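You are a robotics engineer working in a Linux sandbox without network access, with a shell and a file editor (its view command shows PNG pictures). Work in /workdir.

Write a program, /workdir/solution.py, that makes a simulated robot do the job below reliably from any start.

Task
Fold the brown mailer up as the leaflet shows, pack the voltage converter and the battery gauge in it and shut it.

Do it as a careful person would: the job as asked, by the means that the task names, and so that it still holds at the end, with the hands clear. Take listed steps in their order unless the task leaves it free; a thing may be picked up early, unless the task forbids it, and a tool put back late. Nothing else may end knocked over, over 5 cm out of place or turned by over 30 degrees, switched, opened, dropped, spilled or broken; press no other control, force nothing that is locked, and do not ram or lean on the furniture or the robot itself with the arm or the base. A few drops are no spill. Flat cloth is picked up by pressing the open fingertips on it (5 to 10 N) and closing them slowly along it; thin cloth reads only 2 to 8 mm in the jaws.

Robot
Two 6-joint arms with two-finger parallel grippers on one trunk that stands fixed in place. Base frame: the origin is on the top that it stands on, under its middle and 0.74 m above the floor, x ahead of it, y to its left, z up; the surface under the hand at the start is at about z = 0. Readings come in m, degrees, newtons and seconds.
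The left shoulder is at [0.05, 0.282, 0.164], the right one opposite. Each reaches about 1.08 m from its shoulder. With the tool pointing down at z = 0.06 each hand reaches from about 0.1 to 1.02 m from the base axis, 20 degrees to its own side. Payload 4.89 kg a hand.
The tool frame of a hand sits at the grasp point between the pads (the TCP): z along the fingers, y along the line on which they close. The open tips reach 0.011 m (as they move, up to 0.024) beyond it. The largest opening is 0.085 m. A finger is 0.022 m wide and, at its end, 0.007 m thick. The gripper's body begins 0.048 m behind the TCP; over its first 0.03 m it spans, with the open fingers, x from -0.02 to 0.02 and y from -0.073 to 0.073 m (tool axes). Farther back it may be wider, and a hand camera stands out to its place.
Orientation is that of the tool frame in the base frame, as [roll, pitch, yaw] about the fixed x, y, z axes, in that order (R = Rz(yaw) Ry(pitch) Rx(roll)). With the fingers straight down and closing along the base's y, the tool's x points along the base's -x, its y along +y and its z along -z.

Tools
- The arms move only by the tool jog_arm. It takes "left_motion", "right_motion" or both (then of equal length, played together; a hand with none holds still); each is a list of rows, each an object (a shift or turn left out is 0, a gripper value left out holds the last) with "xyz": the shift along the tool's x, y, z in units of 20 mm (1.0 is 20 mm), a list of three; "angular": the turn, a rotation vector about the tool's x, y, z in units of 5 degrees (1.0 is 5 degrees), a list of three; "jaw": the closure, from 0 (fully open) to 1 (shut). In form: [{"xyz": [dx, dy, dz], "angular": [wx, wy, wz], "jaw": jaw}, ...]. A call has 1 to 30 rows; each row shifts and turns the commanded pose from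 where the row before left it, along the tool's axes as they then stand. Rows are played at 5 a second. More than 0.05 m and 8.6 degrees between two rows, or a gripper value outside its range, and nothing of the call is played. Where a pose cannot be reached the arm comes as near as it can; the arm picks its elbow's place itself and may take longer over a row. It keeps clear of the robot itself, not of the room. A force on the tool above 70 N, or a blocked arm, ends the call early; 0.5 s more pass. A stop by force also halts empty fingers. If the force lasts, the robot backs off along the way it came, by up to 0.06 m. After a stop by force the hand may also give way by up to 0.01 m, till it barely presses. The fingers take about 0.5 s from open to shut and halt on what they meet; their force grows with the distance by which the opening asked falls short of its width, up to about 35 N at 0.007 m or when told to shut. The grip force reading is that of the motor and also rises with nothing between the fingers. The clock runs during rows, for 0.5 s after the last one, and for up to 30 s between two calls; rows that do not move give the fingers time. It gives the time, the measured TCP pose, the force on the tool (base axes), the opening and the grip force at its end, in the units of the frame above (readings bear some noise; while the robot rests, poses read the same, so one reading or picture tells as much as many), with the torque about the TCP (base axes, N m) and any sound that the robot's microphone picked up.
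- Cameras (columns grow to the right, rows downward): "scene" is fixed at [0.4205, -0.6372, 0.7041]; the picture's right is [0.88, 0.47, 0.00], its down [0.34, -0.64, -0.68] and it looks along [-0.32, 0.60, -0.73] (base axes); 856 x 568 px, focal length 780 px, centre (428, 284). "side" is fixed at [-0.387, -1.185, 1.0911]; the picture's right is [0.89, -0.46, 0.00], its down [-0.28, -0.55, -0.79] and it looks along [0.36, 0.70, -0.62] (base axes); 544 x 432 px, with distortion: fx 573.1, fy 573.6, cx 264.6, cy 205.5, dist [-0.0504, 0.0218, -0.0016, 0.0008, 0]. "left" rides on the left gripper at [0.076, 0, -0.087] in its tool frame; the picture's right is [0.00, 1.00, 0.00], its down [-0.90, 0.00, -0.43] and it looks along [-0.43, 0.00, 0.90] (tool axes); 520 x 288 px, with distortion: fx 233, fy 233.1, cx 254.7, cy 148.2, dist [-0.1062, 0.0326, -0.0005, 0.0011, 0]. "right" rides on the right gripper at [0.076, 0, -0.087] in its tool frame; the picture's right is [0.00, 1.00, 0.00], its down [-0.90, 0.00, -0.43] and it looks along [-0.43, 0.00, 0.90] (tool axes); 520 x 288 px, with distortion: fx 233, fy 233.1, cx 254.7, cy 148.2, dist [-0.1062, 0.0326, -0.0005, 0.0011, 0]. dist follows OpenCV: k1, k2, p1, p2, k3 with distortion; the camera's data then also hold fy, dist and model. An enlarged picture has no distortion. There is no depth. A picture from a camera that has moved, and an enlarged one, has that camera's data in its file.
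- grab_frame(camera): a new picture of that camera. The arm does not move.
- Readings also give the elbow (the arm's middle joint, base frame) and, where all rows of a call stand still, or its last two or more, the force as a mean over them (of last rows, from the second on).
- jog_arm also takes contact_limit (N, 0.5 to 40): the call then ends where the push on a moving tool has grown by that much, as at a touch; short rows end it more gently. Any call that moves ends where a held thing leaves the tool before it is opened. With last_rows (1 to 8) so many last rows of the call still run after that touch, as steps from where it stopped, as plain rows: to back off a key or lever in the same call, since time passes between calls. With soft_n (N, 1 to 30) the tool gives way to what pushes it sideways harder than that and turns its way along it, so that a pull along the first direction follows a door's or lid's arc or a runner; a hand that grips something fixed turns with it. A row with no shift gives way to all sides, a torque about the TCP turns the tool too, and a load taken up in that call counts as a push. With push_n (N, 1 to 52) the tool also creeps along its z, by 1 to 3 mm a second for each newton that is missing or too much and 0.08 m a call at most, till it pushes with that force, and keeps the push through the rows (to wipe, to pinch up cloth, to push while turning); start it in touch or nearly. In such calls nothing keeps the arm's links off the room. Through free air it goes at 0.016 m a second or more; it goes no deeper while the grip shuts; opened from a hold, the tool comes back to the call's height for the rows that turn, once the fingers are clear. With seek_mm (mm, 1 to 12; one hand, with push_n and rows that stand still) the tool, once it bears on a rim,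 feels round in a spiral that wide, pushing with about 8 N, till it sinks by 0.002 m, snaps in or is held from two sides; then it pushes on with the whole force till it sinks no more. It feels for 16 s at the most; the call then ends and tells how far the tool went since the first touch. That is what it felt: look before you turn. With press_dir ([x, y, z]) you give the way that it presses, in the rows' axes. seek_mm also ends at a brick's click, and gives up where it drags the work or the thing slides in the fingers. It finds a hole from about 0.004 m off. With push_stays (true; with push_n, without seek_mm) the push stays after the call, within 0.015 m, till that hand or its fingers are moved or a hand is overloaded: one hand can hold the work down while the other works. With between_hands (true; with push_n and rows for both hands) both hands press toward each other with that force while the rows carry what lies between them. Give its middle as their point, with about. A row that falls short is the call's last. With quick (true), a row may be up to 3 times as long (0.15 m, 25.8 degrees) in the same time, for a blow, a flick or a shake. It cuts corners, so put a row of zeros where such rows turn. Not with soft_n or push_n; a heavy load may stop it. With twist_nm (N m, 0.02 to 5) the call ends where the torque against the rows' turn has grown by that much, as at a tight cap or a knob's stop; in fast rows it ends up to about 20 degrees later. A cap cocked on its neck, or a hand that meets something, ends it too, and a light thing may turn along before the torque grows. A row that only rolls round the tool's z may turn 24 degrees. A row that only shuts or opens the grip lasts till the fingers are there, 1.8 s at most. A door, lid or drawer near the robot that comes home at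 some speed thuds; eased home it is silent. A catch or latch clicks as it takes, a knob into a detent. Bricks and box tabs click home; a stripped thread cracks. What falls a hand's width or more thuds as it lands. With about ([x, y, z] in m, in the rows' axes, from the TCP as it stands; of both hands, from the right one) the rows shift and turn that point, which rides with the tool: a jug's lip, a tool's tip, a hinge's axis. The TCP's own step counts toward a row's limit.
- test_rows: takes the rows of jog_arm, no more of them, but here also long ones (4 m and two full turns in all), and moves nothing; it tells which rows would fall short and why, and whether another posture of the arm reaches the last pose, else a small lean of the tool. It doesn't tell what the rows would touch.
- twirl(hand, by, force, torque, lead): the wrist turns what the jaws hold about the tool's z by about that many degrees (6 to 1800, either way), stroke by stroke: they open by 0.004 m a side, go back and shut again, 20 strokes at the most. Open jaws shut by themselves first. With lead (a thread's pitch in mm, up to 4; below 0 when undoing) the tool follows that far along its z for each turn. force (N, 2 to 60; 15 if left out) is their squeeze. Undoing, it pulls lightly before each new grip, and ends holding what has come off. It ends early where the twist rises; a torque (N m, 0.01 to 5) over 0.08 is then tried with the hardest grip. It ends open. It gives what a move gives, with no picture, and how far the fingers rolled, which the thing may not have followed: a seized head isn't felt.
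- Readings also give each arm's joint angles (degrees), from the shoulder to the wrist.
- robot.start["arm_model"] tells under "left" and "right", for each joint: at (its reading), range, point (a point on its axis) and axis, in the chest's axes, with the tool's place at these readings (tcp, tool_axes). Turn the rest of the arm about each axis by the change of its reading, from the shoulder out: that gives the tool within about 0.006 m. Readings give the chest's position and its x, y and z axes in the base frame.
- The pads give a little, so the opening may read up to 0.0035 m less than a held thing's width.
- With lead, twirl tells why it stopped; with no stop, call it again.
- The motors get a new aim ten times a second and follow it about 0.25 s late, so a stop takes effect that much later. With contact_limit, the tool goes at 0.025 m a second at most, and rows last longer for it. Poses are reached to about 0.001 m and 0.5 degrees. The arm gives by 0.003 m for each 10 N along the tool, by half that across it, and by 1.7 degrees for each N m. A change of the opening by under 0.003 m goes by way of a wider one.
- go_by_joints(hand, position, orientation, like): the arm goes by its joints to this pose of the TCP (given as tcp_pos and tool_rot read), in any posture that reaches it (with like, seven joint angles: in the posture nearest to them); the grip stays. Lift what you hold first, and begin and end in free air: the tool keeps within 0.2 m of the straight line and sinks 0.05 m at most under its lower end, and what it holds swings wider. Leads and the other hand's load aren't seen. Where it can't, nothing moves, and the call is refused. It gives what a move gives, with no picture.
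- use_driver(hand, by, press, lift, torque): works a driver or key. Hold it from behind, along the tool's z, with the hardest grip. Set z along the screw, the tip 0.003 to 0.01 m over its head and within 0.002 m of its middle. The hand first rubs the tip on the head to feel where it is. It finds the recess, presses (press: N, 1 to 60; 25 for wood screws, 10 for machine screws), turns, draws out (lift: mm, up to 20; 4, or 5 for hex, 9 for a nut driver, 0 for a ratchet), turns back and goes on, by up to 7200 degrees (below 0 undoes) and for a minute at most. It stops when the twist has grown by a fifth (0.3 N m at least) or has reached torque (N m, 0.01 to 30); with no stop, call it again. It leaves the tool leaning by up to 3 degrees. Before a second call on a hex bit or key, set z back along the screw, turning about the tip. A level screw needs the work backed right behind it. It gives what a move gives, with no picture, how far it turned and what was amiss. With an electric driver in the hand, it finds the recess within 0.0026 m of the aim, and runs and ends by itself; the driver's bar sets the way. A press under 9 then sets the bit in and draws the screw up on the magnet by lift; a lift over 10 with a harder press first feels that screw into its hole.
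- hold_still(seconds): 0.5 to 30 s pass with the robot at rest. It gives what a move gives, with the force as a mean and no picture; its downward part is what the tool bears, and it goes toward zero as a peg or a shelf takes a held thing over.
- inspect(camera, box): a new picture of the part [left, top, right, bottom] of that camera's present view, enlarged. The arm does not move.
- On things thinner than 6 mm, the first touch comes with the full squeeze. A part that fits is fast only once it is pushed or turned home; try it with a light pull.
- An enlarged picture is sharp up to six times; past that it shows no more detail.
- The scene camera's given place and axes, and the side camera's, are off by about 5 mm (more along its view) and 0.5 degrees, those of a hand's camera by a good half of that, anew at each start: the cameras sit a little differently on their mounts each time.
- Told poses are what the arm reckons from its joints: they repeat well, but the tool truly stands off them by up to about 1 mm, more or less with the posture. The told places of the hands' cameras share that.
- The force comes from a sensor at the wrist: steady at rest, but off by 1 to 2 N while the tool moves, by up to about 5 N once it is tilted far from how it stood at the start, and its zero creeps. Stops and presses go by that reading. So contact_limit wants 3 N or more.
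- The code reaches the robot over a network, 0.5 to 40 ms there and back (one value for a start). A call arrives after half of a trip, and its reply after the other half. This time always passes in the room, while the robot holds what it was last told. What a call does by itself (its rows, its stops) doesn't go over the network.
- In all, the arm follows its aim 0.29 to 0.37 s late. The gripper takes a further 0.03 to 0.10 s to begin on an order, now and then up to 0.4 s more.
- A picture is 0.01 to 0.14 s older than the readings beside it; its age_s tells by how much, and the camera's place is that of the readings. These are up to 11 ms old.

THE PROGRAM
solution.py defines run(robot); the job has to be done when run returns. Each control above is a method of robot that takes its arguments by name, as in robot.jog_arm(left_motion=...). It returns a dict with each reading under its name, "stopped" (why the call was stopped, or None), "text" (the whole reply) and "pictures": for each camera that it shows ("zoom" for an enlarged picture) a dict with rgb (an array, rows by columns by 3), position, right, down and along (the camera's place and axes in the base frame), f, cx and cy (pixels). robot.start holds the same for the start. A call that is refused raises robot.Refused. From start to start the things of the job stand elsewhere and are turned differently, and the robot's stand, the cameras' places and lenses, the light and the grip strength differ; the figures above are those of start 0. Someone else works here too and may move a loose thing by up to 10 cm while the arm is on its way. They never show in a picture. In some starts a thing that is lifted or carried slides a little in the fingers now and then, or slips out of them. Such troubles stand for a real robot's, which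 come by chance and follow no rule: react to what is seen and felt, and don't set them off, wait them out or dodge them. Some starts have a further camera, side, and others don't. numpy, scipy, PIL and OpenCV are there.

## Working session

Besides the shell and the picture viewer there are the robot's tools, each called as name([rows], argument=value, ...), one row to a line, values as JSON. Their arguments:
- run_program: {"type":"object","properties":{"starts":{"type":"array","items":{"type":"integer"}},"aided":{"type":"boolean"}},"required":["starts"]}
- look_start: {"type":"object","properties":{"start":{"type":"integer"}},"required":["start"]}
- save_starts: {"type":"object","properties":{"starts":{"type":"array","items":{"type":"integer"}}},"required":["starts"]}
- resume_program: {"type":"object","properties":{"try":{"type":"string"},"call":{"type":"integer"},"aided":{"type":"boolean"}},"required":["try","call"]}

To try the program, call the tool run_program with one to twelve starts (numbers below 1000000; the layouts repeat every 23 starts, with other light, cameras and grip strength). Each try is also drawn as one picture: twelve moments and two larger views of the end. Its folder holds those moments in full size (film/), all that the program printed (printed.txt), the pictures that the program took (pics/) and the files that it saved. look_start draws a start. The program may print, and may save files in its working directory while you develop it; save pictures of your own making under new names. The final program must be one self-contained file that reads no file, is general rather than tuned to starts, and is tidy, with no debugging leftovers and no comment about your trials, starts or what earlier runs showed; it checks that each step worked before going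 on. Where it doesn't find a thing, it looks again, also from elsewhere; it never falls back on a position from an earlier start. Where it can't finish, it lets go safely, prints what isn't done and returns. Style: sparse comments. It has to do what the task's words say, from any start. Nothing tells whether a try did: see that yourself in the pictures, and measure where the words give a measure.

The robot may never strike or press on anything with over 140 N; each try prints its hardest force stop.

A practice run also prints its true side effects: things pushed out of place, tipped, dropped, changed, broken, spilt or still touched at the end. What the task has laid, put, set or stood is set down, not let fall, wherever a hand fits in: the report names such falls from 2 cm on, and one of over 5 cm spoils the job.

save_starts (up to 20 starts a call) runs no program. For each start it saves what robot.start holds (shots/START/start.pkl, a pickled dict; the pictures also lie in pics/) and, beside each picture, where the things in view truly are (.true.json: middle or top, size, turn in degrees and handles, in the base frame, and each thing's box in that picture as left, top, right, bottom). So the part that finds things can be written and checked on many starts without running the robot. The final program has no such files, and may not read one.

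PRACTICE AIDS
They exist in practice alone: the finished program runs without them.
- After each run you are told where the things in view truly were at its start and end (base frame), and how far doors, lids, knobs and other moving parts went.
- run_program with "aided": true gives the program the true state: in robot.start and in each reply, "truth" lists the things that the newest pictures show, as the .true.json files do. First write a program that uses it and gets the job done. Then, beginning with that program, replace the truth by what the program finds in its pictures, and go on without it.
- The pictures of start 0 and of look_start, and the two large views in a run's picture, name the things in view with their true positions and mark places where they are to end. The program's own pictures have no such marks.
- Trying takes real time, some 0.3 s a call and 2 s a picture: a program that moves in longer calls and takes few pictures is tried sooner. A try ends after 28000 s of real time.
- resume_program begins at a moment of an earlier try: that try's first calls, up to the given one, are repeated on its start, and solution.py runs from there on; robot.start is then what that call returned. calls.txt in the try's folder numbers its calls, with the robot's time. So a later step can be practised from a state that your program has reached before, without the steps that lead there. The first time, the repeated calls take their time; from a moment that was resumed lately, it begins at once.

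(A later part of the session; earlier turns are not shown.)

```bash
cd /workdir; cat src/45_plan.py; cat src/40_strokes.py
```

```text
# ---- planning: which hand works where, and where the mailer has to lie for it

GOOD, FAIR = 0.012, 0.003  # room that is sought, and room that will do
ROUND = 400  # places that are tried in one round of the search
GIVE = vec(0, 0, 0, 0.009)  # card yields, so a hand may come that much nearer to it
WALL = ('outer', 'top', 'inner')
REST = {hand: (vec(0.46, 0.47 * s, 0.38), upright(-X), 0.0) for hand, s in SIDE.items()}
PARKED = {hand: bulk(hand, [pose]) for hand, pose in REST.items()}
SHOULDERS = np.array([(0.06 + 0.158 * cos(a), s * (0.42 + 0.158 * sin(a)), 0.164, 0.06) for s in (1, -1) for a in range(-134, -60, 10)])
STAND = np.vstack([POST, ARM_FEET, SHOULDERS, *(all_balls(hand, [pose]) for hand, pose in REST.items())])


def placed(balls, source, target):
    return np.column_stack([source.local(balls[:, :3]) @ target.R.T + target.centre, balls[:, 3]])


class Step:
    """The ways, in order of liking, to do a part of some work with the leading or the helping hand."""

    def __init__(self, leading, paths, card, moved=NOTHING):
        self.leading, self.paths = leading, list(paths)
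        self.tall = np.vstack([card[card[:, 2] > 0.1] - GIVE / 2, moved[moved[:, 2] > 0.2]])
        self.rooms = [gap(hand_balls(sampled(path))[:, PADS:], card - GIVE) for path in self.paths]

    def ways(self, leader, source, place, room, space, enough):
        """(room, path, the balls that the arm sweeps) of each way that has enough room with the mailer at a place."""
        hand, hard = leader if self.leading else OTHER[leader], np.vstack([room, placed(self.tall, source, place)])
        for path, inherent in zip(self.paths, self.rooms):
            if inherent >= enough:
                poses = [carried(pose, source, place) for pose in sampled(path)]
                free = min(inherent, clearance(hand, poses, hard, PARKED[OTHER[hand]], enough=enough))
                if free >= enough and len(space):
                    free = min(free, gap(arm_balls(hand, poses)[0], space))
                if free >= enough:
                    yield free, path, bulk(hand, sampled(poses, 6))


class Work:
    """Steps of both hands; space is where the card moves, bearing what needs the table under it, apart two sets of balls
    (one of the mailer, one fixed) that must not meet."""

    def __init__(self, mailer, end, steps, space=NOTHING, bearing=(), apart=(NOTHING, NOTHING), hands=tuple(SIDE)):
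        self.mailer, self.end, self.steps, self.space, self.apart, self.hands = mailer, end, steps, space, apart, hands
        self.bearing = np.array([(*point, 0) for point in (*(mailer.at(*corner * (0.66, 0.42, 0)) for corner in PANELS['floor'][3]), *bearing)])
        self.most = min(max(step.rooms) for step in steps)

    def choose(self, hand, place, room, bench, enough, cap):
        """The least room and a path for each step, with the mailer at this place; None if there is less than enough."""
        space = placed(self.space, self.mailer, place)
        limit = min(cap, gap(space - GIVE / 3, np.vstack([room, POST, ARM_FEET])), gap(placed(self.apart[0], self.mailer, place), self.apart[1]))
        if limit < enough or not bench.holds(placed(self.bearing, self.mailer, place), 0.012):
            return None
        ways, best = [], None
        for step in self.steps:
            ways.append(list(step.ways(hand, self.mailer, place, room, space[space[:, 2] > 0.09], enough)))
            if not ways[-1]:
                return None
        for least, first, bodies in ways[0]:
            least, paths = min(least, limit), [first]
            for others in ways[1:]:
                most, chosen = enough - 0.001, None
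                for free, path, balls in others:
                    if least >= enough and most < cap and free > most + 0.001:
                        free = min(free, gap(balls, bodies))
                        most, chosen = (free, path) if free > most + 0.001 else (most, chosen)
                least, paths = min(least, most), paths + [chosen]
            if least >= enough:
                best, enough = (least, paths), least + 0.001
        return best


def moving(mailer, panel, angles):
    """The balls of the card that rises off the table as a crease takes these angles."""
    balls = np.vstack([mailer.folded({panel: angle}).balls() for angle in angles])
    return balls[balls[:, 2] > 0.008]


def swaying(mailer):
    """The card with its back wall at either end of the range in which it stands."""
    return np.vstack([mailer.folded({'back': angle}).balls() for angle in (86, 93)])


def tipped(back):
    """With its back wall only a little up, the mailer rests on its lid."""
    return {'back': back, 'floor': -back}


def holding(mailer, end, leans=(25, 15, 8, 0), tilt=0):
    """The helping hand pinches the front wall, sets it upright and may tilt the mailer about its own end."""
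    paths, pivot, card = [], mailer.at(end * HINGE_U, 0, 0), mailer.balls(without=['front'])
    for path in front_grips(mailer, end, leans):
        erect = swung(path[-1], mailer.at(0, -HINGE_V, CARD / 2), mailer.u, mailer.folds['front'] - 89)
        paths.append(path + [erect, swung(erect, pivot, end * mailer.v, tilt)])
    tilted = np.column_stack([(card[:, :3] - pivot) @ turn(end * mailer.v, tilt).T + pivot, card[:, 3]])
    return Step(False, paths, card, tilted)


def pry_works(mailer):
    """The wall is pried up in line with the hand that holds the floor down, else the blank would turn about that hand."""
    swing, card = moving(mailer, 'front', (25, 50)), mailer.balls(without=['front'])
    for u in (0.03, -0.03, 0.06, -0.06):
        spots = [mailer.at(u, v, CARD) for v in (0.02, 0)]
        yield Work(mailer, 0, [Step(False, press_paths(spots, mailer.v), card), Step(True, pry_paths(mailer, u), card)], swing, spots)


def front_works(mailer):
    swing, card = moving(mailer, 'front', (30, 60, 90, 135)), mailer.balls(without=['front'])
    for end in (1, -1):
        spots = [mailer.at(end * u, 0.02, CARD) for u in (-0.03, 0.03, 0.065)]
        hold = Step(False, press_paths(spots, mailer.v, leans=(12, 27, 36)), np.vstack([card, swing]))
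        yield Work(mailer, end, [hold, Step(True, front_paths(mailer, end), card)], swing)


def drawing_works(mailer, spot, shift, room):
    """One hand draws the blank along by its front wall while the other stands just over a spot of it."""
    card, drawn = mailer.balls(without=['front']), mailer.balls() + np.append(shift, 0)
    for end in (1, -1):
        pulls = [path + [shifted(path[-1], shift)] for path in front_grips(mailer, end, (0, 15, 28))]
        steps = Step(True, pulls, card), Step(False, press_paths([spot + 2 * CARD * Z], unit(shift), leans=(0, 12, 27)), card)
        yield Work(mailer, end, steps, drawn[drawn[:, 2] > 0.008], [mailer.balance() + shift], (drawn, room))


def crease_works(mailer):
    pivot, angles = mailer.at(0, HINGE_V, CARD / 2), np.arange(5, 56, 5) + mailer.folds['floor']
    tilted = np.vstack([mailer.folded(tipped(a)).balls() for a in (20, 40, 55)])
    for end in (1, -1):
        swings = [path + [swung(path[-1], pivot, -mailer.u, max(0, a)) for a in angles] for path in front_grips(mailer, end, (0, 15, 28))]
        spots = [mailer.at(-end * u, 0.09, CARD) for u in (0.07, 0.04)]
        steps = Step(True, swings, mailer.balls(without=['front'])), Step(False, press_paths(spots, -end * mailer.u), tilted)
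        yield Work(mailer, end, steps, tilted[tilted[:, 2] > 0.008], spots)


def back_works(mailer):
    height, mailer = 0.03 - 0.07 * sin(mailer.folds['floor']), mailer.folded({'floor': 0})
    swing = moving(mailer, 'back', (mailer.folds['back'], 30, 50, 70, 90, 105, 120, 135, 148))
    lid = ['back', 'lid', 'flap', *itertools.product(('wing', 'back ear'), (1, -1))]
    for end, u in itertools.product((1, -1), (0.15, 0.18)):
        spot = mailer.at(-end * u, 0, CARD)
        steps = Step(True, back_paths(mailer, end), mailer.balls(without=lid)), Step(False, press_paths([spot], -end * mailer.u, height), swing)
        yield Work(mailer, end, steps, swing, [spot], (swaying(mailer), STAND))


def loose_ears(mailer, end):
    return [(name, end) for name in ('back ear', 'front ear') if mailer.folds[name, end] < 75]


def end_works(mailer, ends):
    for end in ends:
        ears, wall = [('back ear', end), ('front ear', end)], [(name, end) for name in WALL]
        erect, sweeps = mailer.folded({'front': 89, 'back': min(91, mailer.folds['back'])}), []
        for ear in loose_ears(mailer, end):
            sweeps.append(Step(True, sweep_paths(erect, ear, 160 if ear[0] == 'back ear' else 150), erect.balls(without=[ear])))
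            erect = erect.folded({ear: 90})
        rolled = erect.folded(dict.fromkeys(wall, 90))
        steps = [holding(mailer, -end, (15, 25, 8, 0), 12 * (mailer.folds['outer', end] < 8)),
                 Step(True, roll_paths(erect, end), erect.balls(without=ears + wall)), *sweeps,
                 Step(True, flap_paths(erect.folded({'back': 85}), end, 87.5, [0]), erect.balls(without=['flap'])),
                 Step(True, top_paths(rolled, end, 0.0815, -0.005, (0, 10), (10, 20)), rolled.balls())]
        yield Work(mailer, end, steps, moving(mailer, ('outer', end), (15, 45, 70, 90)), [mailer.at(-end * HINGE_U, 0, 0), mailer.at(end * 0.06, 0, 0)])


def wing_works(mailer, ends):
    for end in ends:
        wing = 'wing', end
        yield Work(mailer, end, [holding(mailer, -end), Step(True, sweep_paths(mailer, wing, 168), mailer.balls(without=[wing]))])


def flap_works(mailer):
    for end in (1, -1):
        yield Work(mailer, end, [holding(mailer, -end), Step(True, flap_paths(mailer, end, 90, range(0, 81, 5)), mailer.balls(without=['flap']))])


def shut_works(mailer):
    swing = moving(mailer.folded({'flap': 100}), 'lid', (0, 25, 50, 75))
    for end, seating in zip((1, -1), seat_works(mailer.folded({'lid': 90, 'flap': 90}))):
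        steps = [Step(False, top_paths(mailer, -end, 0.0895, 0, (25, 15), (0, 15, 25)), swing),
                 Step(True, shut_paths(mailer, end), mailer.balls(without=['lid', 'flap', ('wing', 1), ('wing', -1)])), *seating.steps[1:]]
        yield Work(mailer, end, steps, bearing=[mailer.at(-end * 0.0895, 0, 0)])


def seat_works(mailer):
    card = mailer.balls()
    for end in (1, -1):
        presses = press_paths([mailer.at(end * 0.02, -0.025, 0.063)], end * mailer.u, 0.045)
        steps = Step(False, top_paths(mailer, -end, 0.0895, 0, (25, 15), (0, 15, 25)), card), Step(True, square_paths(mailer, end), card), Step(True, presses, card)
        yield Work(mailer, end, steps, bearing=[mailer.at(-end * 0.0895, 0, 0)])


def best_work(works, place, room, bench, enough, cap):
    """(room, work, leading hand, paths) with the most room, or None."""
    best = None
    for work in works:
        for hand in work.hands:
            found = work.choose(hand, place, room, bench, enough, cap)
            if found:
                best, enough = (found[0], work, hand, found[1]), found[0] + 0.001
                if found[0] >= cap:
                    return best
    return best


def room_map(card, fixed, xs, ys, yaws):
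    """The room round points of the card for each turn and place of a grid."""
    if not len(card):
        return np.full((len(yaws), len(xs), len(ys)), AMPLE)
    cell = (xs[1] - xs[0]) / 4
    gx, gy, gz = np.arange(xs[0] - 0.3, xs[-1] + 0.3, cell), np.arange(ys[0] - 0.3, ys[-1] + 0.3, cell), np.arange(0, card[:, 2].max() + 0.01, 0.01)
    field = np.full((len(gz), len(gx), len(gy)), AMPLE, 'f4')
    for *middle, radius in fixed:
        i, j, k = [slice(*np.searchsorted(axis, (c - radius - AMPLE, c + radius + AMPLE))) for axis, c in zip((gx, gy, gz), middle)]
        distance = np.sqrt((gx[i, None] - middle[0]) ** 2 + (gy[j] - middle[1]) ** 2 + (gz[k, None, None] - middle[2]) ** 2)
        field[k, i, j] = np.minimum(field[k, i, j], distance - radius - CARD / 2)
    cells = [np.rint((card @ turn(Z, yaw).T + (0.3, 0.3, 0)) / (cell, cell, 0.01)).astype(int) for yaw in yaws]
    return np.array([np.min([field[k, i::4, j::4][:len(xs), :len(ys)] for i, j, k in points], 0) for points in cells])


def ways_from(mailer, bench, room):
    """Ways (lists of places) on which the mailer can slide to free places on the table; in rounds, each with the shortest first."""
    xs, ys = [c + 0.01 * np.arange(int((low - c) * 100) - 1, int((high - c) * 100) + 2)
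              for c, low, high in zip(mailer.centre, np.minimum(mailer.centre[:2], (0.06, -0.24)), np.maximum(mailer.centre[:2], (0.38, 0.24)))]
    swing = 180 if pinchable(mailer) else 20 * (mailer.folds['lid'] < 66)
    yaws = mailer.yaw + np.arange(-swing, swing + 1, 5)
    card = mailer.local((swaying(mailer) if mailer.folds['back'] > 60 else mailer.balls())[:, :3])
    # The flat blank, and the flat end panels of the standing box, fit under the feet of the stand.
    flat = (card[:, 2] < 0.005) & (mailer.folds['front'] < 12 or mailer.folds['back'] > 60)
    rooms = np.min([room_map(card, room, xs, ys, yaws), room_map(card[~flat], STAND, xs, ys, yaws),
                    np.maximum(room_map(card[flat], STAND, xs, ys, yaws), 0.006)], 0)
    balance = mailer.local(mailer.balance())
    for (k, yaw), (i, x) in itertools.product(enumerate(yaws), enumerate(xs)):
        if not bench.holds(turn(Z, yaw) @ balance + x * X, 0.028):
            rooms[k, i] = -1
    rooms = np.pad(rooms, 1, constant_values=-1)
    start = len(yaws) // 2 + 1, abs(xs - mailer.centre[0]).argmin() + 1, abs(ys - mailer.centre[1]).argmin() + 1
    moves = [(move, np.linalg.norm(move)) for move in itertools.product((-1, 0, 1), repeat=3) if any(move)]
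    queue, came = [(0, start, None)], {}
    while queue:
        cost, cell, before = heapq.heappop(queue)
        if cell not in came:
            came[cell], steps = before, np.linalg.norm(np.subtract(cell, start))
            # Card that starts against something may only move away from it.
            least = max(-0.5 if steps < 6 else -0.002, min(0.004, max(rooms[cell] - 0.001, rooms[start] - 0.002)))
            for (k, i, j), length in moves:
                near = cell[0] + k, cell[1] + i, cell[2] + j
                if near not in came and rooms[near] > least and (pinchable(mailer) or steps < 12):
                    heapq.heappush(queue, (cost + length * (1 + 300 * max(0, GOOD - rooms[near])), near, cell))
    goals = [cell for cell in came if cell != start and rooms[cell] > min(0.007, rooms[start] - 0.001)]
    rounds = len(goals) // ROUND + 1
    for cell in itertools.chain(*(goals[first::rounds] for first in range(min(rounds, 8)))):
        way = []
        while cell:
            way.append(mailer.moved(xs[cell[1] - 1], ys[cell[2] - 1], yaws[cell[0] - 1]))
            cell = came[cell]
        yield way[::-1]


def slide_path(way, room, hops=3):
    """The first stretch of a way that one grip can do, if new grips can do the rest: (place, hand, path) or None."""
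    mailer, best = way[0], (1, None, None)
    card = mailer.balls(without=['front', 'floor']) - GIVE
< truncated lines 262-267 >
... GOOD)

    for grip, hand in itertools.product(sliding_grips(mailer, unit(way[-1].centre - mailer.centre + 1e-9)), SIDE):
        count = next((n for n, place in enumerate(way) if not free(hand, grip, place)), len(way))
        best = max(best, (count, hand, grip), key=lambda b: b[0])
        if count == len(way):
            break
    count, hand, grip = best
    if grip and (count == len(way) or hops > 1 and slide_path(way[count - 1:], room, hops - 1)):
        return way[count - 1], hand, grip + [carried(grip[-1], mailer, place) for place in way[1:count]]
    return None


def find_place(works, mailer, room, bench, enough, shunned):
    """A slide toward the nearest place with good room for one of the works, else toward the best; or None."""
    best = None
    for count, way in enumerate(ways_from(mailer, bench, room)):
        if best and count >= ROUND and enough > 0.007:
            break
        found = not any(way[-1].near(other, 0.03, 20) for other in shunned) and best_work(works, way[-1], room, bench, enough, GOOD)
        slide = found and slide_path(way, room)
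        if slide:
            best, enough = slide, found[0] + 0.001
            if found[0] >= min(GOOD, found[1].most) - 0.001:
                break
    return best


# ---- strokes of the hands

def tip_corner(R, jaw, direction):
    """The point of the fingertips' ends that lies farthest along a direction (tool frame)."""
    d = np.tanh(30 * (direction @ R))
    return vec(0.011 * d[0], (0.0425 * (1 - jaw) + 0.007) * d[1], reach_of(jaw))


def tip_at(point, R, direction, jaw=1.0):
    return pose_at(point, R, tip_corner(R, jaw, direction), jaw)


def carried(pose, source, target):
    """Where a hand that holds the mailer is once the mailer has gone from source to target."""
    return target.at(*source.local(pose[0])), target.R @ source.R.T @ pose[1], pose[2]


def swung(pose, pivot, axis, degrees):
    R = turn(axis, degrees)
    return pivot + R @ (pose[0] - pivot), R @ pose[1], pose[2]


def push_arc(hinge, out, x, radii, angles, leans):
    """A fingertip behind a panel, driving it round its crease while the hand leans outward."""
    path = []
    for radius, a, lean in np.broadcast(radii, angles, leans):
        along, normal = cos(a) * out + sin(a) * Z, cos(a) * Z - sin(a) * out
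        path.append(tip_at(hinge + radius * along - CARD / 2 * normal, upright(x, lean, out), normal if a > 90 else -out))
    return path


def press_paths(spots, away, height=0.03, leans=(12, 27)):
    """Ways to come down on a spot with the shut fingers, the wrist leaning away."""
    return [[tip_at(spot + z * Z, upright(turn(Z, roll) @ away, lean, turn(Z, way) @ away), -Z) for z in (height, 0.007, 0)]
            for lean in leans for way in (0, 45, -45, 90, -90) for spot in spots for roll in (0, 90, 180, 270)]


def top_paths(mailer, end, u, v, leans, slants):
    """Ways to come down on the top of a rolled wall."""
    out = end * mailer.u
    return [[pose_at(mailer.at(end * u, v, z), turn(mailer.u, slant) @ upright(x, lean, out), vec(0, 0, reach_of(1))) for z in (0.095, 0.072, 0.065)]
            for lean in leans for slant in slants for x in (-mailer.v, mailer.v, out)]


def front_grips(mailer, end, leans):
    """Ways to pinch the front wall toward one end: above it and on it."""
    (R, shift), angle = mailer.frames()['front'], mailer.folds['front'] - mailer.folds['floor']
    along, spot = -R[:, 1], R @ vec(0.035 * end, -HINGE_V - 0.024, CARD / 2) + shift
    return [[pose_at(spot + back * along, turn(mailer.u, 90 - angle) @ upright(x * mailer.u, lean, end * mailer.u), vec(0, 0, 0.024), jaw)
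             for back, jaw in ((0.055, jaw_for(0.03)), (0, jaw_for(0.03)), (0, 1.0))] for lean in leans for x in (end, -end)]


def pinchable(mailer):
    return mailer.folds['front'] > 45 and mailer.folds['lid'] < 66


def sliding_grips(mailer, direction):
    """Ways to take hold of the mailer to slide it: by its front wall, else with the open fingers on the blank or behind the shut box."""
    if pinchable(mailer):
        return [grip for lean in (0, 15, 28) for end in (1, -1) for grip in front_grips(mailer, end, [lean])]
    if mailer.folds['front'] <= 45:
        return [[tip_at(mailer.at(0, v, CARD + z), upright(x, lean, x), -Z, 0.0) for z in (0.03, 0.007, 0)]
                for lean in (0, 15, -15) for v in (0.08, 0.02) for x in (mailer.u, -mailer.u, mailer.v, -mailer.v)]
    sides = (mailer.u, 0.0895), (-mailer.u, 0.0895), (mailer.v, HINGE_V), (-mailer.v, HINGE_V)
    return [[tip_at(mailer.centre + (far + away) * out + z * Z, upright(x, lean, out), -out, jaw_for(0.06)) for away, z in ((0.014, 0.07), (0.014, 0.02), (0, 0.02))]
            for out, far in sides if out @ direction < -0.9 for lean in (0, 15) for x in (out, -out)]


def pry_paths(mailer, u):
    """Beside the flat front wall's edge, and up with it."""
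    out = -mailer.v
    return [push_arc(mailer.at(u, -HINGE_V, CARD / 2), out, x, (0.0675, 0.06, 0.06), (6, 0, 50), 0) for x in (out, -out)]


def front_paths(mailer, end):
    """Under the raised front wall and over to the inside."""
    out, angles = -mailer.v, np.linspace(max(10, mailer.folds['front'] - 10), 138, 22)
    for u, x, lean in itertools.product((0.035, 0.06), (-out, out), (30, 18, 8)):
        hinge = mailer.at(end * u, -HINGE_V, CARD / 2)
        arc = push_arc(hinge, out, x, 0.05, angles, np.interp(angles, (0, 90, 138), (20, lean, 6)))
        yield [shifted(arc[0], 0.02 * out)] + arc


def back_paths(mailer, end):
    """Under the raised tuck flap, over to the front, then down the back wall to overbend its crease and off again."""
    out, first = mailer.v, np.clip(mailer.folds['back'] - 15, 4, 34)
    for lean, u, x in itertools.product((28, 20, 12), (0.035, 0), (out, -out)):
        hinge, angles = mailer.at(u * end, HINGE_V, CARD / 2), np.linspace(first, 136, 28)
        radii = np.interp(angles, (first, first + 36), (0.2115 - 0.0235 * np.tan(np.radians(lean)), 0.198))
        arc = push_arc(hinge, out, x, radii, angles, np.interp(angles, (first, 35, 70, 120), (lean, lean, 30, 0)))
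        arc += push_arc(hinge, out, x, np.linspace(0.198, 0.048, 8), np.linspace(136, 126, 8), 10)
        angles = np.r_[130:163:4, 158:93:-8]
        arc += push_arc(hinge, out, x, 0.048, angles, np.interp(angles, (94, 126, 150), (30, 10, 0)))
        yield [shifted(arc[0], 0.02 * out + 0.004 * Z)] + arc + [shifted(arc[-1], 0.025 * out + 0.01 * Z)]


def finger_against(point, R, normal, toward, jaw):
    """A fingertip's side just touching a face; of open jaws, the finger that lies toward a direction."""
    y, thick = (0, 0.007) if jaw == 1 else (np.sign(toward @ R[:, 1]) * (0.0425 * (1 - jaw) + 0.0035), 0.0035)
    depth = abs(normal @ R[:, 0]) * 0.011 + abs(normal @ R[:, 1]) * thick
    return pose_at(point - depth * normal, R, vec(0, y, reach_of(jaw)), jaw)


# jaw, turn of the hand at the start and the end, lean outward and to the front at the start and the end, height
SWEEPS = {'front ear': [(1, (90, 90), (14, 0), (8, 14), 0.03), (1, (270, 270), (14, 10), (5, 28), 0.03), (1, (0, 90), (14, 0), (8, 14), 0.03)],
          'back ear': [(1, (0, 90), (42, 0), (15, 30), 0.022), (1, (0, 90), (36, 0), (15, 30), 0.016),
                       (0, (90, 90), (34, 0), (10, 28), 0.035), (0, (270, 270), (34, 0), (10, 35), 0.035)],
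          'wing': [(jaw, (roll, roll), (lean, 0), (8, 28), 0.108) for jaw, lean in ((0, 14), (1, 20)) for roll in (90, 270)]}


def sweep_paths(mailer, panel, last_angle):
    """Ways for a fingertip to sweep an ear or a wing round, from behind its wall to the inside, and to let it go."""
    name, end = panel
    side, out = -1 if name == 'front ear' else 1, end * mailer.u
    first_angle = min(0, mailer.folds[panel]) - 20
    angles = np.linspace(first_angle, last_angle, int((last_angle - first_angle) / 10) + 1)
    stages = [{panel: a} for a in angles]
    if name == 'wing':
        # The lid gives way to the push, first forward and then back.
        back, lid = mailer.folds['back'], mailer.folds['lid']
        for stage, a in zip(stages, angles):
            stage['back'] = np.interp(a, (0, 30, 100, 160), (back, 91, 91, 86))
            stage['lid'] = np.interp(a, (0, 45, 100, 160), (lid, max(lid, 6), max(lid, 5), lid / 2 - 3))
    frames = [mailer.folded(stage).frames()[panel] for stage in stages]
    for jaw, rolls, first, last, height in SWEEPS[name]:
        path = []
        for t, (R, shift) in zip(np.interp(angles, (40, 135), (0, 1)), frames):
            roll, lean, slant = vec(rolls[0], *first) * (1 - t) + vec(rolls[1], *last) * t
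            axes = turn(mailer.u, slant) @ upright(cos(roll) * out - sin(roll) * mailer.v, lean, out)
            point = R @ vec(end * (PANELS[panel][1] + 0.04 - 0.003 * t), side * (HINGE_V + height), 0) + shift
            path.append(finger_against(point, axes, R[:, 2], -out, jaw))
        yield [shifted(path[0], 0.008 * (out + side * mailer.v))] + path + path[-2:-10:-1] + [shifted(path[-9], 0.015 * out + 0.01 * Z)]


def roll_paths(mailer, end):
    for x, v, slant in ((-1, -0.008, 8), (-1, -0.01, 14), (-1, -0.005, 22), (1, -0.003, 29)):
        yield roll_path(mailer, end, x * mailer.v, v, slant)


def roll_path(mailer, end, x, v, slant):
    """The inner finger raises an end panel and drives it over the ears while the outer one backs it."""
    out = end * mailer.u
    keys = [(0.238, 0.012, 25, None)]
    keys += [(HINGE_U + 0.107 * cos(a) + 0.007, 0.0015 + 0.107 * sin(a), np.interp(a, (40, 85), (25, 15)), None) for a in range(10, 86, 5)]
    for a in range(0, 91, 10):
        u = 0.0845 - 0.046 * sin(a) + 0.0115 * cos(a)
        keys.append((u, 0.0605 + 0.046 * cos(a) + 0.0015 * sin(a), 15, max(u, np.interp(a, (70, 90), (0.098, 0.094)))))
    if mailer.folds['top', end] + mailer.folds['inner', end] > 55:
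        # A panel that has sprung back from a roll is taken between the open fingers.
        keys = [(0.097, 0.139, 35, 0.166), (0.063, 0.089, 35, 0.132), (0.022, 0.092, 35, 0.091), (0.032, 0.074, 24, 0.091)]
    keys += [(0.042, 0.054, 13, 0.091), (0.045, 0.045, 10, 0.0905), (0.047, 0.036, 6, 0.0905), (0.052, 0.03, 3, 0.0905),
             (0.06, 0.027, 0, 0.09), (0.067, 0.028, 0, 0.09), (0.074, 0.032, 0, 0.0897), (0.079, 0.034, 0, 0.0897)]
    path = []
    for u, z, lean, outer in keys:
        R = turn(mailer.u, slant) @ upright(x, lean, out)
        opening = 0 if outer is None else (outer - u) / cos(lean)
        jaw = jaw_for(opening)
        path.append(pose_at(mailer.at(end * u, v, z), R, vec(0, -np.sign(R[:, 1] @ out) * opening / 2, reach_of(jaw)), jaw))
    return path


def flap_paths(mailer, end, back, angles):
    """Pinches the flap from above, draws the back wall to an angle, and turns the flap about its crease."""
    R, shift = mailer.frames()['flap']
    along, hinge = R[:, 1], R @ vec(0.035 * end, 0.21, CARD / 2) + shift
    slant = np.degrees(np.arctan2(-along @ mailer.v, along[2]))
    for lean, x in itertools.product((10, 25, 0), (end, -end)):
        axes = turn(mailer.u, slant) @ upright(x * mailer.u, lean, end * mailer.u)
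        above, on = [pose_at(hinge + r * along, axes, vec(0, 0, reach_of(1)), jaw_for(0.076)) for r in (0.065, 0.02)]
        turned = [swung((*on[:2], 1), hinge, mailer.u, a) for a in angles]
        yield [above, on] + [swung(pose, mailer.at(0, HINGE_V, CARD / 2), mailer.u, back - mailer.folds['back']) for pose in turned]


def shut_paths(mailer, end):
    for u, x in itertools.product((0.01, 0.025, 0.04), (end, -end)):
        yield shut_path(mailer, end * u, x * mailer.u)


def shut_path(mailer, u, x):
    """The front finger folds the flap, the rear one drives the lid; together they tuck the flap in."""
    def face(name, v, lid, flap):
        wall = np.interp(flap, (rest - 20, rest + 20), (min(mailer.folds['back'], 89) - 3, mailer.folds['back'] if soft else 91))
        R, shift = mailer.folded({'back': wall, 'lid': lid, 'flap': flap}).frames()[name]
        return R @ vec(u, v, 0) + shift, -R[:, 2]

    first, rest, path = mailer.folds['lid'], mailer.folds['flap'], []
    # A lid that is already bent gives way sooner than the back wall.
    soft = first > 5
    ahead = min(first + 10 * soft, 70)
    keys = [(lid, flap, 0.042) for lid, flap in np.linspace((first, rest - 20), (ahead, 95), 10)]
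    keys += [(lid, np.interp(lid, (0, 35), (95, 118)), np.interp(lid, (0, 60, 74), (0.042, 0.034, 0.02))) for lid in np.linspace(ahead, 74, 11)[1:]]
    for lid, flap, reach in keys:
        R = turn(mailer.u, np.interp(lid, (0, 74), (-25, 30))) @ upright(x)
        back = np.sign(R[:, 1] @ mailer.v) * R[:, 1]
        (point, normal), (hinge, rear) = face('flap', 0.21 + reach, lid, flap), face('lid', 0.11, lid, flap)
        point = point + 0.007 * back * (normal @ back > 0)
        opening = np.clip((hinge - point) @ rear / (back @ rear), 0.045 if flap < 90 else 0.02, 0.07)
        path.append(pose_at(point + opening / 2 * back, R, vec(0, 0, reach_of(jaw_for(opening))), jaw_for(opening)))
    reach = (point + opening * back - hinge) @ np.cross(rear, mailer.u) * -1
    for t in np.linspace(0.125, 1, 8):
        lid, opening = 74 + 12 * t, 0.06
        R = turn(mailer.u, 30 - 22 * t) @ upright(x)
        back = np.sign(R[:, 1] @ mailer.v) * R[:, 1]
        point = face('lid', 0.11 + abs(reach), lid, 90)[0]
        path.append(pose_at(point - opening / 2 * back, R, vec(0, 0, reach_of(jaw_for(opening))), jaw_for(opening)))
    return path


def square_paths(mailer, end):
    """Ways to push the front wall of the shut mailer upright."""
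    for lean, x in itertools.product((12, 0, 25), (end * mailer.u, -end * mailer.u, mailer.v, -mailer.v)):
        yield [tip_at(mailer.at(0.025 * end, -HINGE_V - away, 0.042), upright(x, lean, -mailer.v), mailer.v) for away in (0.03, 0.014, -0.004)]


def thing_grips(thing, slants):
    """Ways to grip a block across its width: above it and on it."""
    for spare, lean, side, x, slant in itertools.product((0.024, 0.012), (12, 22, 30, 40), (1, -1), (1, -1), slants):
        R, jaw = turn(thing.along, slant) @ upright(x * thing.along, lean, side * thing.along), jaw_for(thing.width + spare)
        height = 0.0065 + 0.011 * sin(lean) + 0.015 * abs(sin(slant))
        on = pose_at(thing.centre + height * Z, R, vec(0, 0, reach_of(jaw_for(thing.width))), jaw)
        yield [shifted(on, 0.06 * Z), on]


def set_down(grip, thing, spot, height):
    """The poses that lower a gripped block from a height to a spot."""
    R = turn(Z, spot.yaw - thing.yaw)
    down = spot.centre + R @ (grip[0] - thing.centre), R @ grip[1], jaw_for(thing.width + 0.004)
    return [shifted(down, height * Z), down]


def slots(mailer, thing, ends):
    """Where a block may lie across the mailer toward these ends."""
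    return [Block(mailer.at(end * (0.048 - 0.6 * thing.width), 0.004, 0), mailer.yaw + yaw, thing.length, thing.width)
            for end in ends for yaw in (90, -90)]
```

```bash
cd /workdir; sed -n 312,334p src/50_job.py; sed -n 258,270p src/45_plan.py; grep -n "def press" -A32 src/20_rig.py; grep -n "def play" -A50 src/20_rig.py; grep -n "POST\b" src/*.py | head -5; grep -n "^POST\|^ARM_FEET" -A3 src/*.py
```

```text
        """Folds both ears in, rolls the end panel over them and presses its tab home."""
        work, hand, (hold, roll, *sweeps, flap, seat) = self.arrange(lambda mailer: end_works(mailer, self.open_ends()))
        rig, helper, end = self.rig, OTHER[hand], work.end
        ears = loose_ears(self.mailer, end)
        self.hold_front(helper, hold)
        for ear, path in zip(ears, sweeps):
            self.sweep(hand, ear, path, 88)
        # Leaning outward, the back wall would lift its ear into the rolled wall's way; leaning inward, its wing.
        self.travel(hand, flap[0])
        self.pinch(hand, flap)
        rig.move(hand, flap[2])
        self.expect({'back': 87.5})
        self.draw_back(hand)
        view = ears and self.look(hand, self.mailer.at(end * EAR_U, 0, 0.04), -self.mailer.v, (22, 8, 35), 0.3)
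        if view:
            seen = fit_mailer([view], self.mailer, [scan(ear, -40, 110, 5) for ear in ears])
            self.expect({ear: seen.folds[ear] for ear in ears})
        if any(self.angle(ear) < 68 for ear in ears):
            raise Trouble('an ear is not folded in')
        self.travel(hand, roll[0])
        clicks = rig.clicks
        rig.move(helper, hold[4], swing=3)
        rig.move(hand, roll[1], step=0.015)
def slide_path(way, room, hops=3):
    """The first stretch of a way that one grip can do, if new grips can do the rest: (place, hand, path) or None."""
    mailer, best = way[0], (1, None, None)
    card = mailer.balls(without=['front', 'floor']) - GIVE
    card = card[card[:, 2] > 0.008] if pinchable(mailer) else NOTHING

    def free(hand, grip, place):
        poses = [carried(pose, mailer, place) for pose in grip[:2]]
        return (clearance(hand, poses, room, PARKED[OTHER[hand]], enough=0.006) >= 0.006
                and gap(all_balls(hand, poses), placed(card, mailer, place)) > GOOD)

    for grip, hand in itertools.product(sliding_grips(mailer, unit(way[-1].centre - mailer.centre + 1e-9)), SIDE):
        count = next((n for n, place in enumerate(way) if not free(hand, grip, place)), len(way))
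116:    def press(self, hand, force, *poses):
117-        """Bears down with this force, through the poses if there are any, till the hand is next moved."""
118-        pose = self.aim[hand]
119-        path = [pose] * 6 + through([pose, *poses], step=0.005, swing=2.5)
120-        self.play({hand: path}, push_n=force, push_stays=True, press_dir=(pose[1].T @ -Z).tolist())
121-        self.resync(hand)
122-
123-    def wait(self, seconds):
124-        self.reading = self.robot.hold_still(seconds=seconds)
125-
126-    def bodies(self, hand):
127-        return bulk(hand, [self.aim[hand]])
128-
129-    def route(self, hand, goal, hard, load=None, tries=TRIES, start=None, bodies=None):
130-        """A path to the goal that keeps clear of everything, or None; narrow ones are taken in short steps."""
131-        ends, bodies = (start or self.aim[hand], goal), self.bodies(OTHER[hand]) if bodies is None else bodies
132-
133-        def free(path, need):
134-            return clearance(hand, path[:1] + through(path, step=0.012, swing=4), hard, bodies, load, need) >= need
135-
136-        def raised(pose, height, along_tool):
137-            return shifted(pose, max(0, height - pose[0][2]) * (pose[1][:, 2] / min(-0.7, pose[1][2, 2]) if along_tool else Z))
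138-
139-        rooms = [clearance(hand, [pose], hard, bodies, load) - 0.002 for pose in ends]
140-        for margin, height in itertools.product((0.02, 0.01, NARROW), (0, 0.06, 0.11, 0.16, 0.22, 0.3)):
141-            exits = [[p for p in (raised(pose, height, False), raised(pose, height, True)) if free([pose, p], min(margin, room))][:1]
142-                     for pose, room in zip(ends, rooms)]
143-            for a, b, bulge, extra in itertools.product(*exits, (None, 0, -0.05, 0.08), (0, 360)):
144-                middle = [a] + between(a, b, 0.03, 7, extra)
145-                middle = middle if bulge is None else around_shoulder(hand, middle, bulge)
146-                if free(middle, margin):
147-                    return through([ends[0]] + middle + [goal], step=0.04 if margin > NARROW else 0.012)
148-        path = random_route(ends, rooms, free, tries)
72:    def play(self, paths, carrying=False, **options):
73-        """Plays a path for one hand or both; False if that was stopped on the way."""
74-        count = max(map(len, paths.values()))
75-        paths = {h: list(path) + [path[-1]] * (count - len(path)) for h, path in paths.items()}
76-        first = 0
77-        while first < count:
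78-            part = {h: path[first:first + 30] for h, path in paths.items()}
79-            self.reading = self.robot.jog_arm(**{h + '_motion': self.rows(h, path) for h, path in part.items()}, **options)
80-            self.aim.update({h: path[-1] for h, path in part.items()})
81-            self.clicks += 'click' in self.reading['text']
82-            stop = self.reading['stopped']
83-            short = not stop and re.search(r'(left|right) hand out of reach.*?row (\d+)', self.reading['text'])
84-            if short and np.linalg.norm(self.measured(short[1])[0] - self.aim[short[1]][0]) > 0.008:
85-                self.barred += [(*pose[0], 0.012) for pose in part.get(short[1], [])[int(short[2]) - 1:][:1]]
86-                self.resync(short[1])
87-                raise Cramped('a hand cannot reach its place')
88-            if not stop:
89-                first += 30
90-                continue
91-            row = re.search(r'row (\d+)', stop)
92-            done = min(count - 1, first + (int(row[1]) - 1 if row else 0))
93-            self.aim = {h: (*self.measured(h), paths[h][done][2] if h in paths else self.aim[h][2]) for h in SIDE}
94-            if carrying or 'left the tool' not in stop:
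95-                return False
96-            # Card that was only brushed by both pads counts as let go, too.
97-            first = done + 1
98-            rest = {h: through([self.aim[h], path[min(first, count - 1)]], step=0.01) + path[first + 1:] for h, path in paths.items()}
99-            return self.play(rest, **options)
100-        return True
101-
102-    def go(self, hand, *poses, step=0.04, swing=8.0, **options):
103-        return self.play({hand: through([self.aim[hand], *poses], step=step, swing=swing)}, **options)
104-
105-    def move(self, hand, *poses, **options):
106-        if not self.go(hand, *poses, **options):
107-            raise Trouble(f"the {hand} hand was stopped: {self.reading['stopped']}")
108-
109-    def grip(self, hand, jaw, rows=2):
110-        self.play({hand: [(*self.aim[hand][:2], jaw)] * rows})
111-
112-    def touch(self, hand, shift, force=4.0, step=0.002):
113-        """Moves till the tool meets something; True if it did."""
114-        return not self.go(hand, shifted(self.aim[hand], shift), step=step, contact_limit=force)
115-
116-    def press(self, hand, force, *poses):
117-        """Bears down with this force, through the poses if there are any, till the hand is next moved."""
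118-        pose = self.aim[hand]
119-        path = [pose] * 6 + through([pose, *poses], step=0.005, swing=2.5)
120-        self.play({hand: path}, push_n=force, push_stays=True, press_dir=(pose[1].T @ -Z).tolist())
121-        self.resync(hand)
122-
src/10_geometry.py:106:POST = np.vstack([chain(vec(0, 0, 0.008), vec(0, 0, 0.035), 0.046, 3), chain(vec(-0.06, 0, 0.09), vec(0.035, 0, 0.09), 0.034, 5),
src/10_geometry.py:199:    for part, others in (own, POST), (own, hard), *itertools.product((lower, upper), (POST, firm)):
src/35_room.py:122:        for x, y, _, radius in (POST[0], *ARM_FEET):
src/45_plan.py:12:STAND = np.vstack([POST, ARM_FEET, SHOULDERS, *(all_balls(hand, [pose]) for hand, pose in REST.items())])
src/45_plan.py:52:        limit = min(cap, gap(space - GIVE / 3, np.vstack([room, POST, ARM_FEET])), gap(placed(self.apart[0], self.mailer, place), self.apart[1]))
src/10_geometry.py:106:POST = np.vstack([chain(vec(0, 0, 0.008), vec(0, 0, 0.035), 0.046, 3), chain(vec(-0.06, 0, 0.09), vec(0.035, 0, 0.09), 0.034, 5),
src/10_geometry.py-107-                  chain(vec(0, 0, 0.1), vec(-0.12, 0, 0.8), 0.023, 28)])
src/10_geometry.py:108:ARM_FEET = np.vstack([chain(vec(0.06, y, 0), vec(0.06, y, 0.2), radius, n)[:k] for y in (0.42, -0.42) for radius, n, k in ((0.088, 2, 1), (0.068, 6, 6))])
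src/10_geometry.py-109-NOTHING = np.zeros((0, 4))
src/10_geometry.py-110-PADS = 6  # so many of a hand's first balls are its pads
src/10_geometry.py-111-ELBOW_ROOM = 0.27, 0.64, 0.61  # how far the arms may swing out behind, beside and ahead of the stand
```

```bash
cd /workdir; ls runs/069_start52 | head -80; cat runs/069_start52/log.txt | head -90; cat runs/069_start64/log.txt | head -60
```

```text
calls.txt
d01_survey.pkl
d02_confirm.pkl
d03_locate.pkl
d04_confirm.pkl
d05_locate.pkl
d06_confirm.pkl
d07_locate.pkl
d08_confirm.pkl
d09_locate.pkl
d10_confirm.pkl
d11_locate.pkl
d12_confirm.pkl
d13_locate.pkl
d14_confirm.pkl
d15_locate.pkl
d16_confirm.pkl
d17_locate.pkl
d18_confirm.pkl
d19_locate.pkl
d20_confirm.pkl
d21_locate.pkl
d22_confirm.pkl
d23_locate.pkl
d24_confirm.pkl
d25_locate.pkl
d26_confirm.pkl
d27_locate.pkl
d28_confirm.pkl
d29_locate.pkl
d30_confirm.pkl
d31_locate.pkl
d32_confirm.pkl
d33_locate.pkl
d34_confirm.pkl
d35_locate.pkl
d36_confirm.pkl
d37_locate.pkl
d38_confirm.pkl
d39_locate.pkl
d40_confirm.pkl
d41_locate.pkl
d42_stock.pkl
d43_confirm.pkl
d44_locate.pkl
d45_confirm.pkl
d46_locate.pkl
d47_stock.pkl
d48_locate.pkl
d49_confirm.pkl
d50_locate.pkl
d51_confirm.pkl
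d52_locate.pkl
d53_confirm.pkl
d54_locate.pkl
d55_confirm.pkl
d56_locate.pkl
d57_confirm.pkl
d58_locate.pkl
d59_confirm.pkl
d60_locate.pkl
d61_confirm.pkl
d62_locate.pkl
d63_confirm.pkl
d64_locate.pkl
film
film.png
log.txt
pics
printed.txt
solution.py
trace.txt
[24] t=60 survey err 0.4 -0.0 0.1 agree 0.24 leaf [  0.39  -0.07 352.  ] [-0.05   0.622] things 2
[24] t=60 clearing the work place
[40] t=107 prying up the front wall
[40] t=107   plan left 0 room 12 [0, 0] cpu 0
[73] t=190   seen err 0.3 0.5 0.1  moved 2 -2 0 agree 0.30 | true  | est 
[73] t=190 folding the front wall
[73] t=190   plan left 1 room 15 [120, 3] cpu 2
[97] t=272   seen err 0.9 1.7 0.1  moved 1 -0 0 agree 0.29 | true  | est 
[97] t=272 freeing the blank
[121] t=348   seen err 0.6 1.1 0.1  moved 1 0 0 agree 0.31 | true  | est 
[121] t=348 creasing the back wall
[121] t=348   slide left [0.1299 0.1112] -83.94412811294573
[145] t=417   seen err 1.3 1.6 -0.4  moved 30 -8 7 agree 0.29 | true fe+=-63 | est fe+=0
[145] t=417   slide left [0.1296 0.1097] -86.40698736216164
[168] t=485   seen err 0.8 1.4 0.5  moved 31 -7 7 agree 0.30 | true fe+=-65 | est fe+=0
[168] t=485   slide left [0.1294 0.1091] -87.54817872524414
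[189] t=551   seen err 1.2 1.6 0.4  moved 31 -6 6 agree 0.29 | true fe+=-66 | est fe+=0
[189] t=551   slide left [0.1495 0.1187] -83.56751692587075
[203] t=596   seen err 2.4 1.7 0.2  moved 14 5 3 agree 0.26 | true fe+=-66 | est front=93 fe+=0
[203] t=596   plan right 1 room 8 [0, 56] cpu 44
   [207] stop: row 7 (right hand): the force on the tool changed by as much as 
creasing the back wall: the right hand was stopped: stopped in row 7 (right hand): the force on the tool changed by as much as was asked; the commanded pose now lies on the row's line, as far along as the tool got
[215] t=639   seen err 1.6 1.4 -0.2  moved 11 9 -2 agree 0.30 | true front=77 fe+=-57 | est fe+=0
[215] t=639 creasing the back wall
[215] t=639   slide left [0.1375 0.1186] -80.16919590880974
[231] t=685   seen err 2.8 1.9 0.2  moved 17 -1 4 agree 0.28 | true fe+=-66 | est front=90 fe+=0
[231] t=685   slide left [0.1292 0.1134] -73.82612770510075
   [234] stop: row 8 (left hand): the force on the tool changed by as much as w
creasing the back wall: the left hand was stopped: stopped in row 8 (left hand): the force on the tool changed by as much as was asked; the commanded pose now lies on the row's line, as far along as the tool got
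[243] t=727   seen err 1.0 1.2 -0.3  moved 5 3 0 agree 0.27 | true front=82 fe+=-63 | est fe+=0
[243] t=727 creasing the back wall
[243] t=727   slide left [0.1273 0.0971] -89.28476830732477
[259] t=785   seen err 1.2 1.7 -0.4  moved -1 -3 -2 agree 0.27 | true fe+=-46 | est fe+=0
[259] t=785   plan left -1 room 17 [0, 48] cpu 22
[286] t=862   seen err 1.4 0.5 -0.5  moved 1 -2 -0 agree 0.27 | true fe+=-51 | est fe+=0
[286] t=862 folding the back wall
[286] t=862   slide right [0.1845 0.0745] -47.478947113242185
[302] t=931   seen err 0.7 1.2 0.3  moved 1 2 1 agree 0.27 | true fe+=-51 | est fe+=0
[302] t=931   plan right 1 room 7 [3, 32] cpu 36
[332] t=1057   seen err 0.5 1.6 0.2  moved -0 2 0 agree 0.26 | true front=82 fe+=-52 be+=-26 be-=-26 | est fe+=0 be+=-33 be-=-33
[332] t=1057 rolling the ends
[332] t=1057   slide right [0.3335 0.1137] -122.76774543462707
[347] t=1111   seen err 0.3 0.7 0.2  moved -0 1 0 agree 0.32 | true fe+=-48 be+=-26 be-=-26 | est fe+=0 be+=-33 be-=-33
[347] t=1111   plan right 1 room 12 [0, 3, 1, 0, 0, 0] cpu 17
   [377] stop: row 24 (right hand): the held thing left the tool; the commanded
   [384] ['heard: click']
   [390] stop: row 14 (right hand): the force on the tool changed by as much as
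[404] t=1266   seen err 0.8 -0.4 0.3  moved 1 -2 0 agree 0.34 | true fe+=-71 be-=-26 | est fe+=90 fe-=10
[404] t=1266 rolling the ends
[404] t=1266   slide left [0.3642 0.1726] 57.34620539812484
[420] t=1339   seen err 0.0 -2.2 -0.2  moved -1 -1 0 agree 0.33 | true fe+=-72 fe-=-1 | est fe+=90 fe-=10
[420] t=1339   plan right -1 room 13 [0, 0, 0, 0, 2, 0] cpu 21
   [449] stop: row 24 (right hand): the held thing left the tool; the commanded
   [456] ['heard: click']
   [462] stop: row 14 (right hand): the force on the tool changed by as much as
[475] t=1486   seen err -0.0 -1.8 -0.3  moved -0 -0 -0 agree 0.37 | true fe+=-71 | est fe+=90
[475] t=1486 packing
[475] t=1486   slide left [0.3275 0.172 ] 71.65175887159752
[491] t=1537   seen err 0.6 -1.4 -0.5  moved -0 0 -0 agree 0.38 | true fe+=-71 | est fe+=90
[491] t=1537   plan right 0 room 6 [3] cpu 9
[511] t=1598   seen err 0.8 -2.0 -0.7  moved -3 -0 -1 agree 0.37 | true fe+=-71 | est fe+=90
[511] t=1598 packing
[521] t=1628   stock [[0.28, -0.34]] [24]
[521] t=1628   slide left [0.3321 0.1751] 87.29433622885234
[534] t=1670   seen err 0.7 -1.3 -0.2  moved 0 -0 0 agree 0.34 | true fe+=-72 | est fe+=90
[534] t=1670   plan left 0 room 6 [1] cpu 11
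[557] t=1736   seen err -0.4 -1.2 0.2  moved 3 -1 1 agree 0.34 | true fe+=-72 | est fe+=90
[557] t=1736 packing
[565] t=1763   stock [] [24, -29]
[572] t=1787   seen err -0.3 -1.5 0.3  moved -0 -1 0 agree 0.34 | true fe+=-72 | est fe+=90
[572] t=1787 bending the wings
[572] t=1787   plan right -1 room 18 [0, 0] cpu 0
[594] t=1859   seen err 0.2 -1.6 -0.2  moved -0 -1 0 agree 0.36 | true fe+=-72 | est fe+=90
[594] t=1859 bending the wings
[594] t=1859   slide left [0.3336 0.2131] 75.84629051687114
[608] t=1904   seen err 0.5 -1.2 -0.5  moved 0 -1 -0 agree 0.37 | true fe+=-72 | est fe+=90
[608] t=1904   plan left 1 room 16 [4, 0] cpu 12
[630] t=1979   seen err 0.4 -1.5 -0.5  moved 0 -0 -0 agree 0.39 | true fe+=-72 | est fe+=90
[630] t=1979 bending the tuck flap
[630] t=1979   slide left [0.1856 0.1131] 75.46175344374626
[647] t=2037   seen err 0.3 -1.7 -0.7  moved 1 2 -1 agree 0.40 | true fe+=-72 | est fe+=90
[647] t=2037   plan right -1 room 12 [2, 0] cpu 18
[679] t=2129   seen err 0.9 -2.2 -0.1  moved -0 0 0 agree 0.39 | true fe+=-71 | est fe+=90
[679] t=2129 shutting the lid
[679] t=2129   slide left [0.1714 0.0923] 99.905687889692
[694] t=2183   seen err -0.1 -2.0 -0.5  moved 0 -0 -0 agree 0.39 | true fe+=-72 | est fe+=90
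[694] t=2183   plan left 1 room 9 [2, 0, 10, 0] cpu 21
   [704] stop: row 11 (left hand): the held thing left the tool; the commanded 
   [709] stop: row 6 (left hand): the force on the tool changed by as much as w
[722] t=2269   seen err -0.6 -1.8 0.6  moved -2 3 3 agree 0.43 | true front=83 back=91 fe+=-66 | est fe+=90
[24] t=60 survey err -0.3 0.6 -0.2 agree 0.23 leaf [0.42 0.02 4.  ] [-0.05   0.626] things 2
[24] t=60 prying up the front wall
[24] t=60   slide left [0.1126 0.1352] -121.16319650116985
   [30] stop: row 3 (left hand): the held thing left the tool; the commanded p
[39] t=108   seen err -0.7 0.7 -0.4  moved -10 -9 -9 agree 0.28 | true  | est 
[39] t=108   slide left [0.1079 0.1334] -122.44440914863493
   [45] stop: row 3 (left hand): the held thing left the tool; the commanded p
[70] t=183   seen err -0.9 0.7 -0.2  moved -5 -6 -6 agree 0.25 | true  | est 
[70] t=183   slide left [0.112  0.1365] -121.19668553910955
   [77] stop: row 3 (left hand): the held thing left the tool; the commanded p
[86] t=225   seen err -0.7 0.4 0.1  moved -10 -4 -5 agree 0.28 | true  | est 
[86] t=225   slide left [0.1117 0.1364] -120.91197175661749
   [93] stop: row 3 (left hand): the held thing left the tool; the commanded p
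[100] t=266   seen err -1.0 0.6 0.0  moved -10 -4 -5 agree 0.28 | true  | est 
[100] t=266   slide left [0.1119 0.1366] -120.98254025857003
   [106] stop: row 3 (left hand): the held thing left the tool; the commanded p
[114] t=306   seen err -0.3 0.3 -0.1  moved -9 -3 -5 agree 0.28 | true  | est 
prying up the front wall: the hands find no room to work
[124] t=332   seen err -0.1 0.3 -0.1  moved -0 0 -0 agree 0.28 | true  | est 
[124] t=332 prying up the front wall
[124] t=332   slide left [0.1113 0.137 ] -121.06008983702021
[139] t=373   seen err -0.4 0.0 -0.1  moved -9 -4 -5 agree 0.29 | true  | est 
[139] t=373   slide left [0.1112 0.1374] -121.08696778114748
   [146] stop: row 3 (left hand): the held thing left the tool; the commanded p
[154] t=414   seen err -0.3 0.8 -0.2  moved -9 -3 -5 agree 0.29 | true  | est 
[154] t=414   slide left [0.0908 0.1279] -121.1768583992113
   [160] stop: row 3 (left hand): the held thing left the tool; the commanded p
[169] t=459   seen err -0.5 0.1 -0.2  moved -1 -8 -3 agree 0.29 | true  | est 
[169] t=459   slide left [0.0973 0.1334] -123.1887359326094
[183] t=500   seen err -0.3 -0.1 -0.1  moved -9 -5 -5 agree 0.28 | true  | est 
[183] t=500   slide left [0.0971 0.1333] -123.14865879795371
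   [190] stop: row 3 (left hand): the held thing left the tool; the commanded p
[198] t=542   seen err -0.1 0.9 -0.2  moved -9 -3 -5 agree 0.29 | true  | est 
prying up the front wall: the hands find no room to work
[205] t=567   seen err -0.2 1.2 -0.1  moved -0 1 -0 agree 0.28 | true  | est 
[205] t=567 prying up the front wall
[205] t=567   slide left [0.0971 0.1336] -123.13574325212709
   [212] stop: row 3 (left hand): the held thing left the tool; the commanded p
[220] t=608   seen err -0.4 0.4 -0.3  moved -9 -4 -5 agree 0.29 | true  | est 
[220] t=608   slide left [0.0965 0.1342] -123.25212663202657
   [226] stop: row 3 (left hand): the held thing left the tool; the commanded p
[233] t=648   seen err -0.5 0.1 -0.3  moved -9 -4 -5 agree 0.29 | true  | est 
[233] t=648   slide left [0.0963 0.1243] -123.28370723402361
   [239] stop: row 3 (left hand): the held thing left the tool; the commanded p
[247] t=690   seen err -0.4 0.8 0.0  moved -2 1 -4 agree 0.24 | true  | est 
[247] t=690   slide left [0.0958 0.1229] -123.996186917701
   [253] stop: row 3 (left hand): the held thing left the tool; the commanded p
[261] t=731   seen err -0.2 0.1 0.4  moved -3 -1 -4 agree 0.29 | true  | est 
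[261] t=731   slide left [0.0952 0.1301] -124.64194081050523
   [267] stop: row 3 (left hand): the held thing left the tool; the commanded p
[276] t=774   seen err -0.1 0.1 0.2  moved -8 -4 -5 agree 0.25 | true  | est 
prying up the front wall: the hands find no room to work
[285] t=800   seen err 0.6 0.5 0.3  moved -0 0 0 agree 0.28 | true  | est 
[285] t=800 prying up the front wall
[285] t=800   slide left [0.0951 0.1303] -124.66003672863795
   [291] stop: row 3 (left hand): the held thing left the tool; the commanded p
[300] t=843   seen err -0.7 0.8 0.2  moved -9 -4 -5 agree 0.24 | true  | est 
[300] t=843   slide left [0.0951 0.1212] -124.77816290984566
   [307] stop: row 3 (left hand): the held thing left the tool; the commanded p
[316] t=885   seen err 0.1 0.7 -0.3  moved -2 -0 -5 agree 0.28 | true  | est 
```

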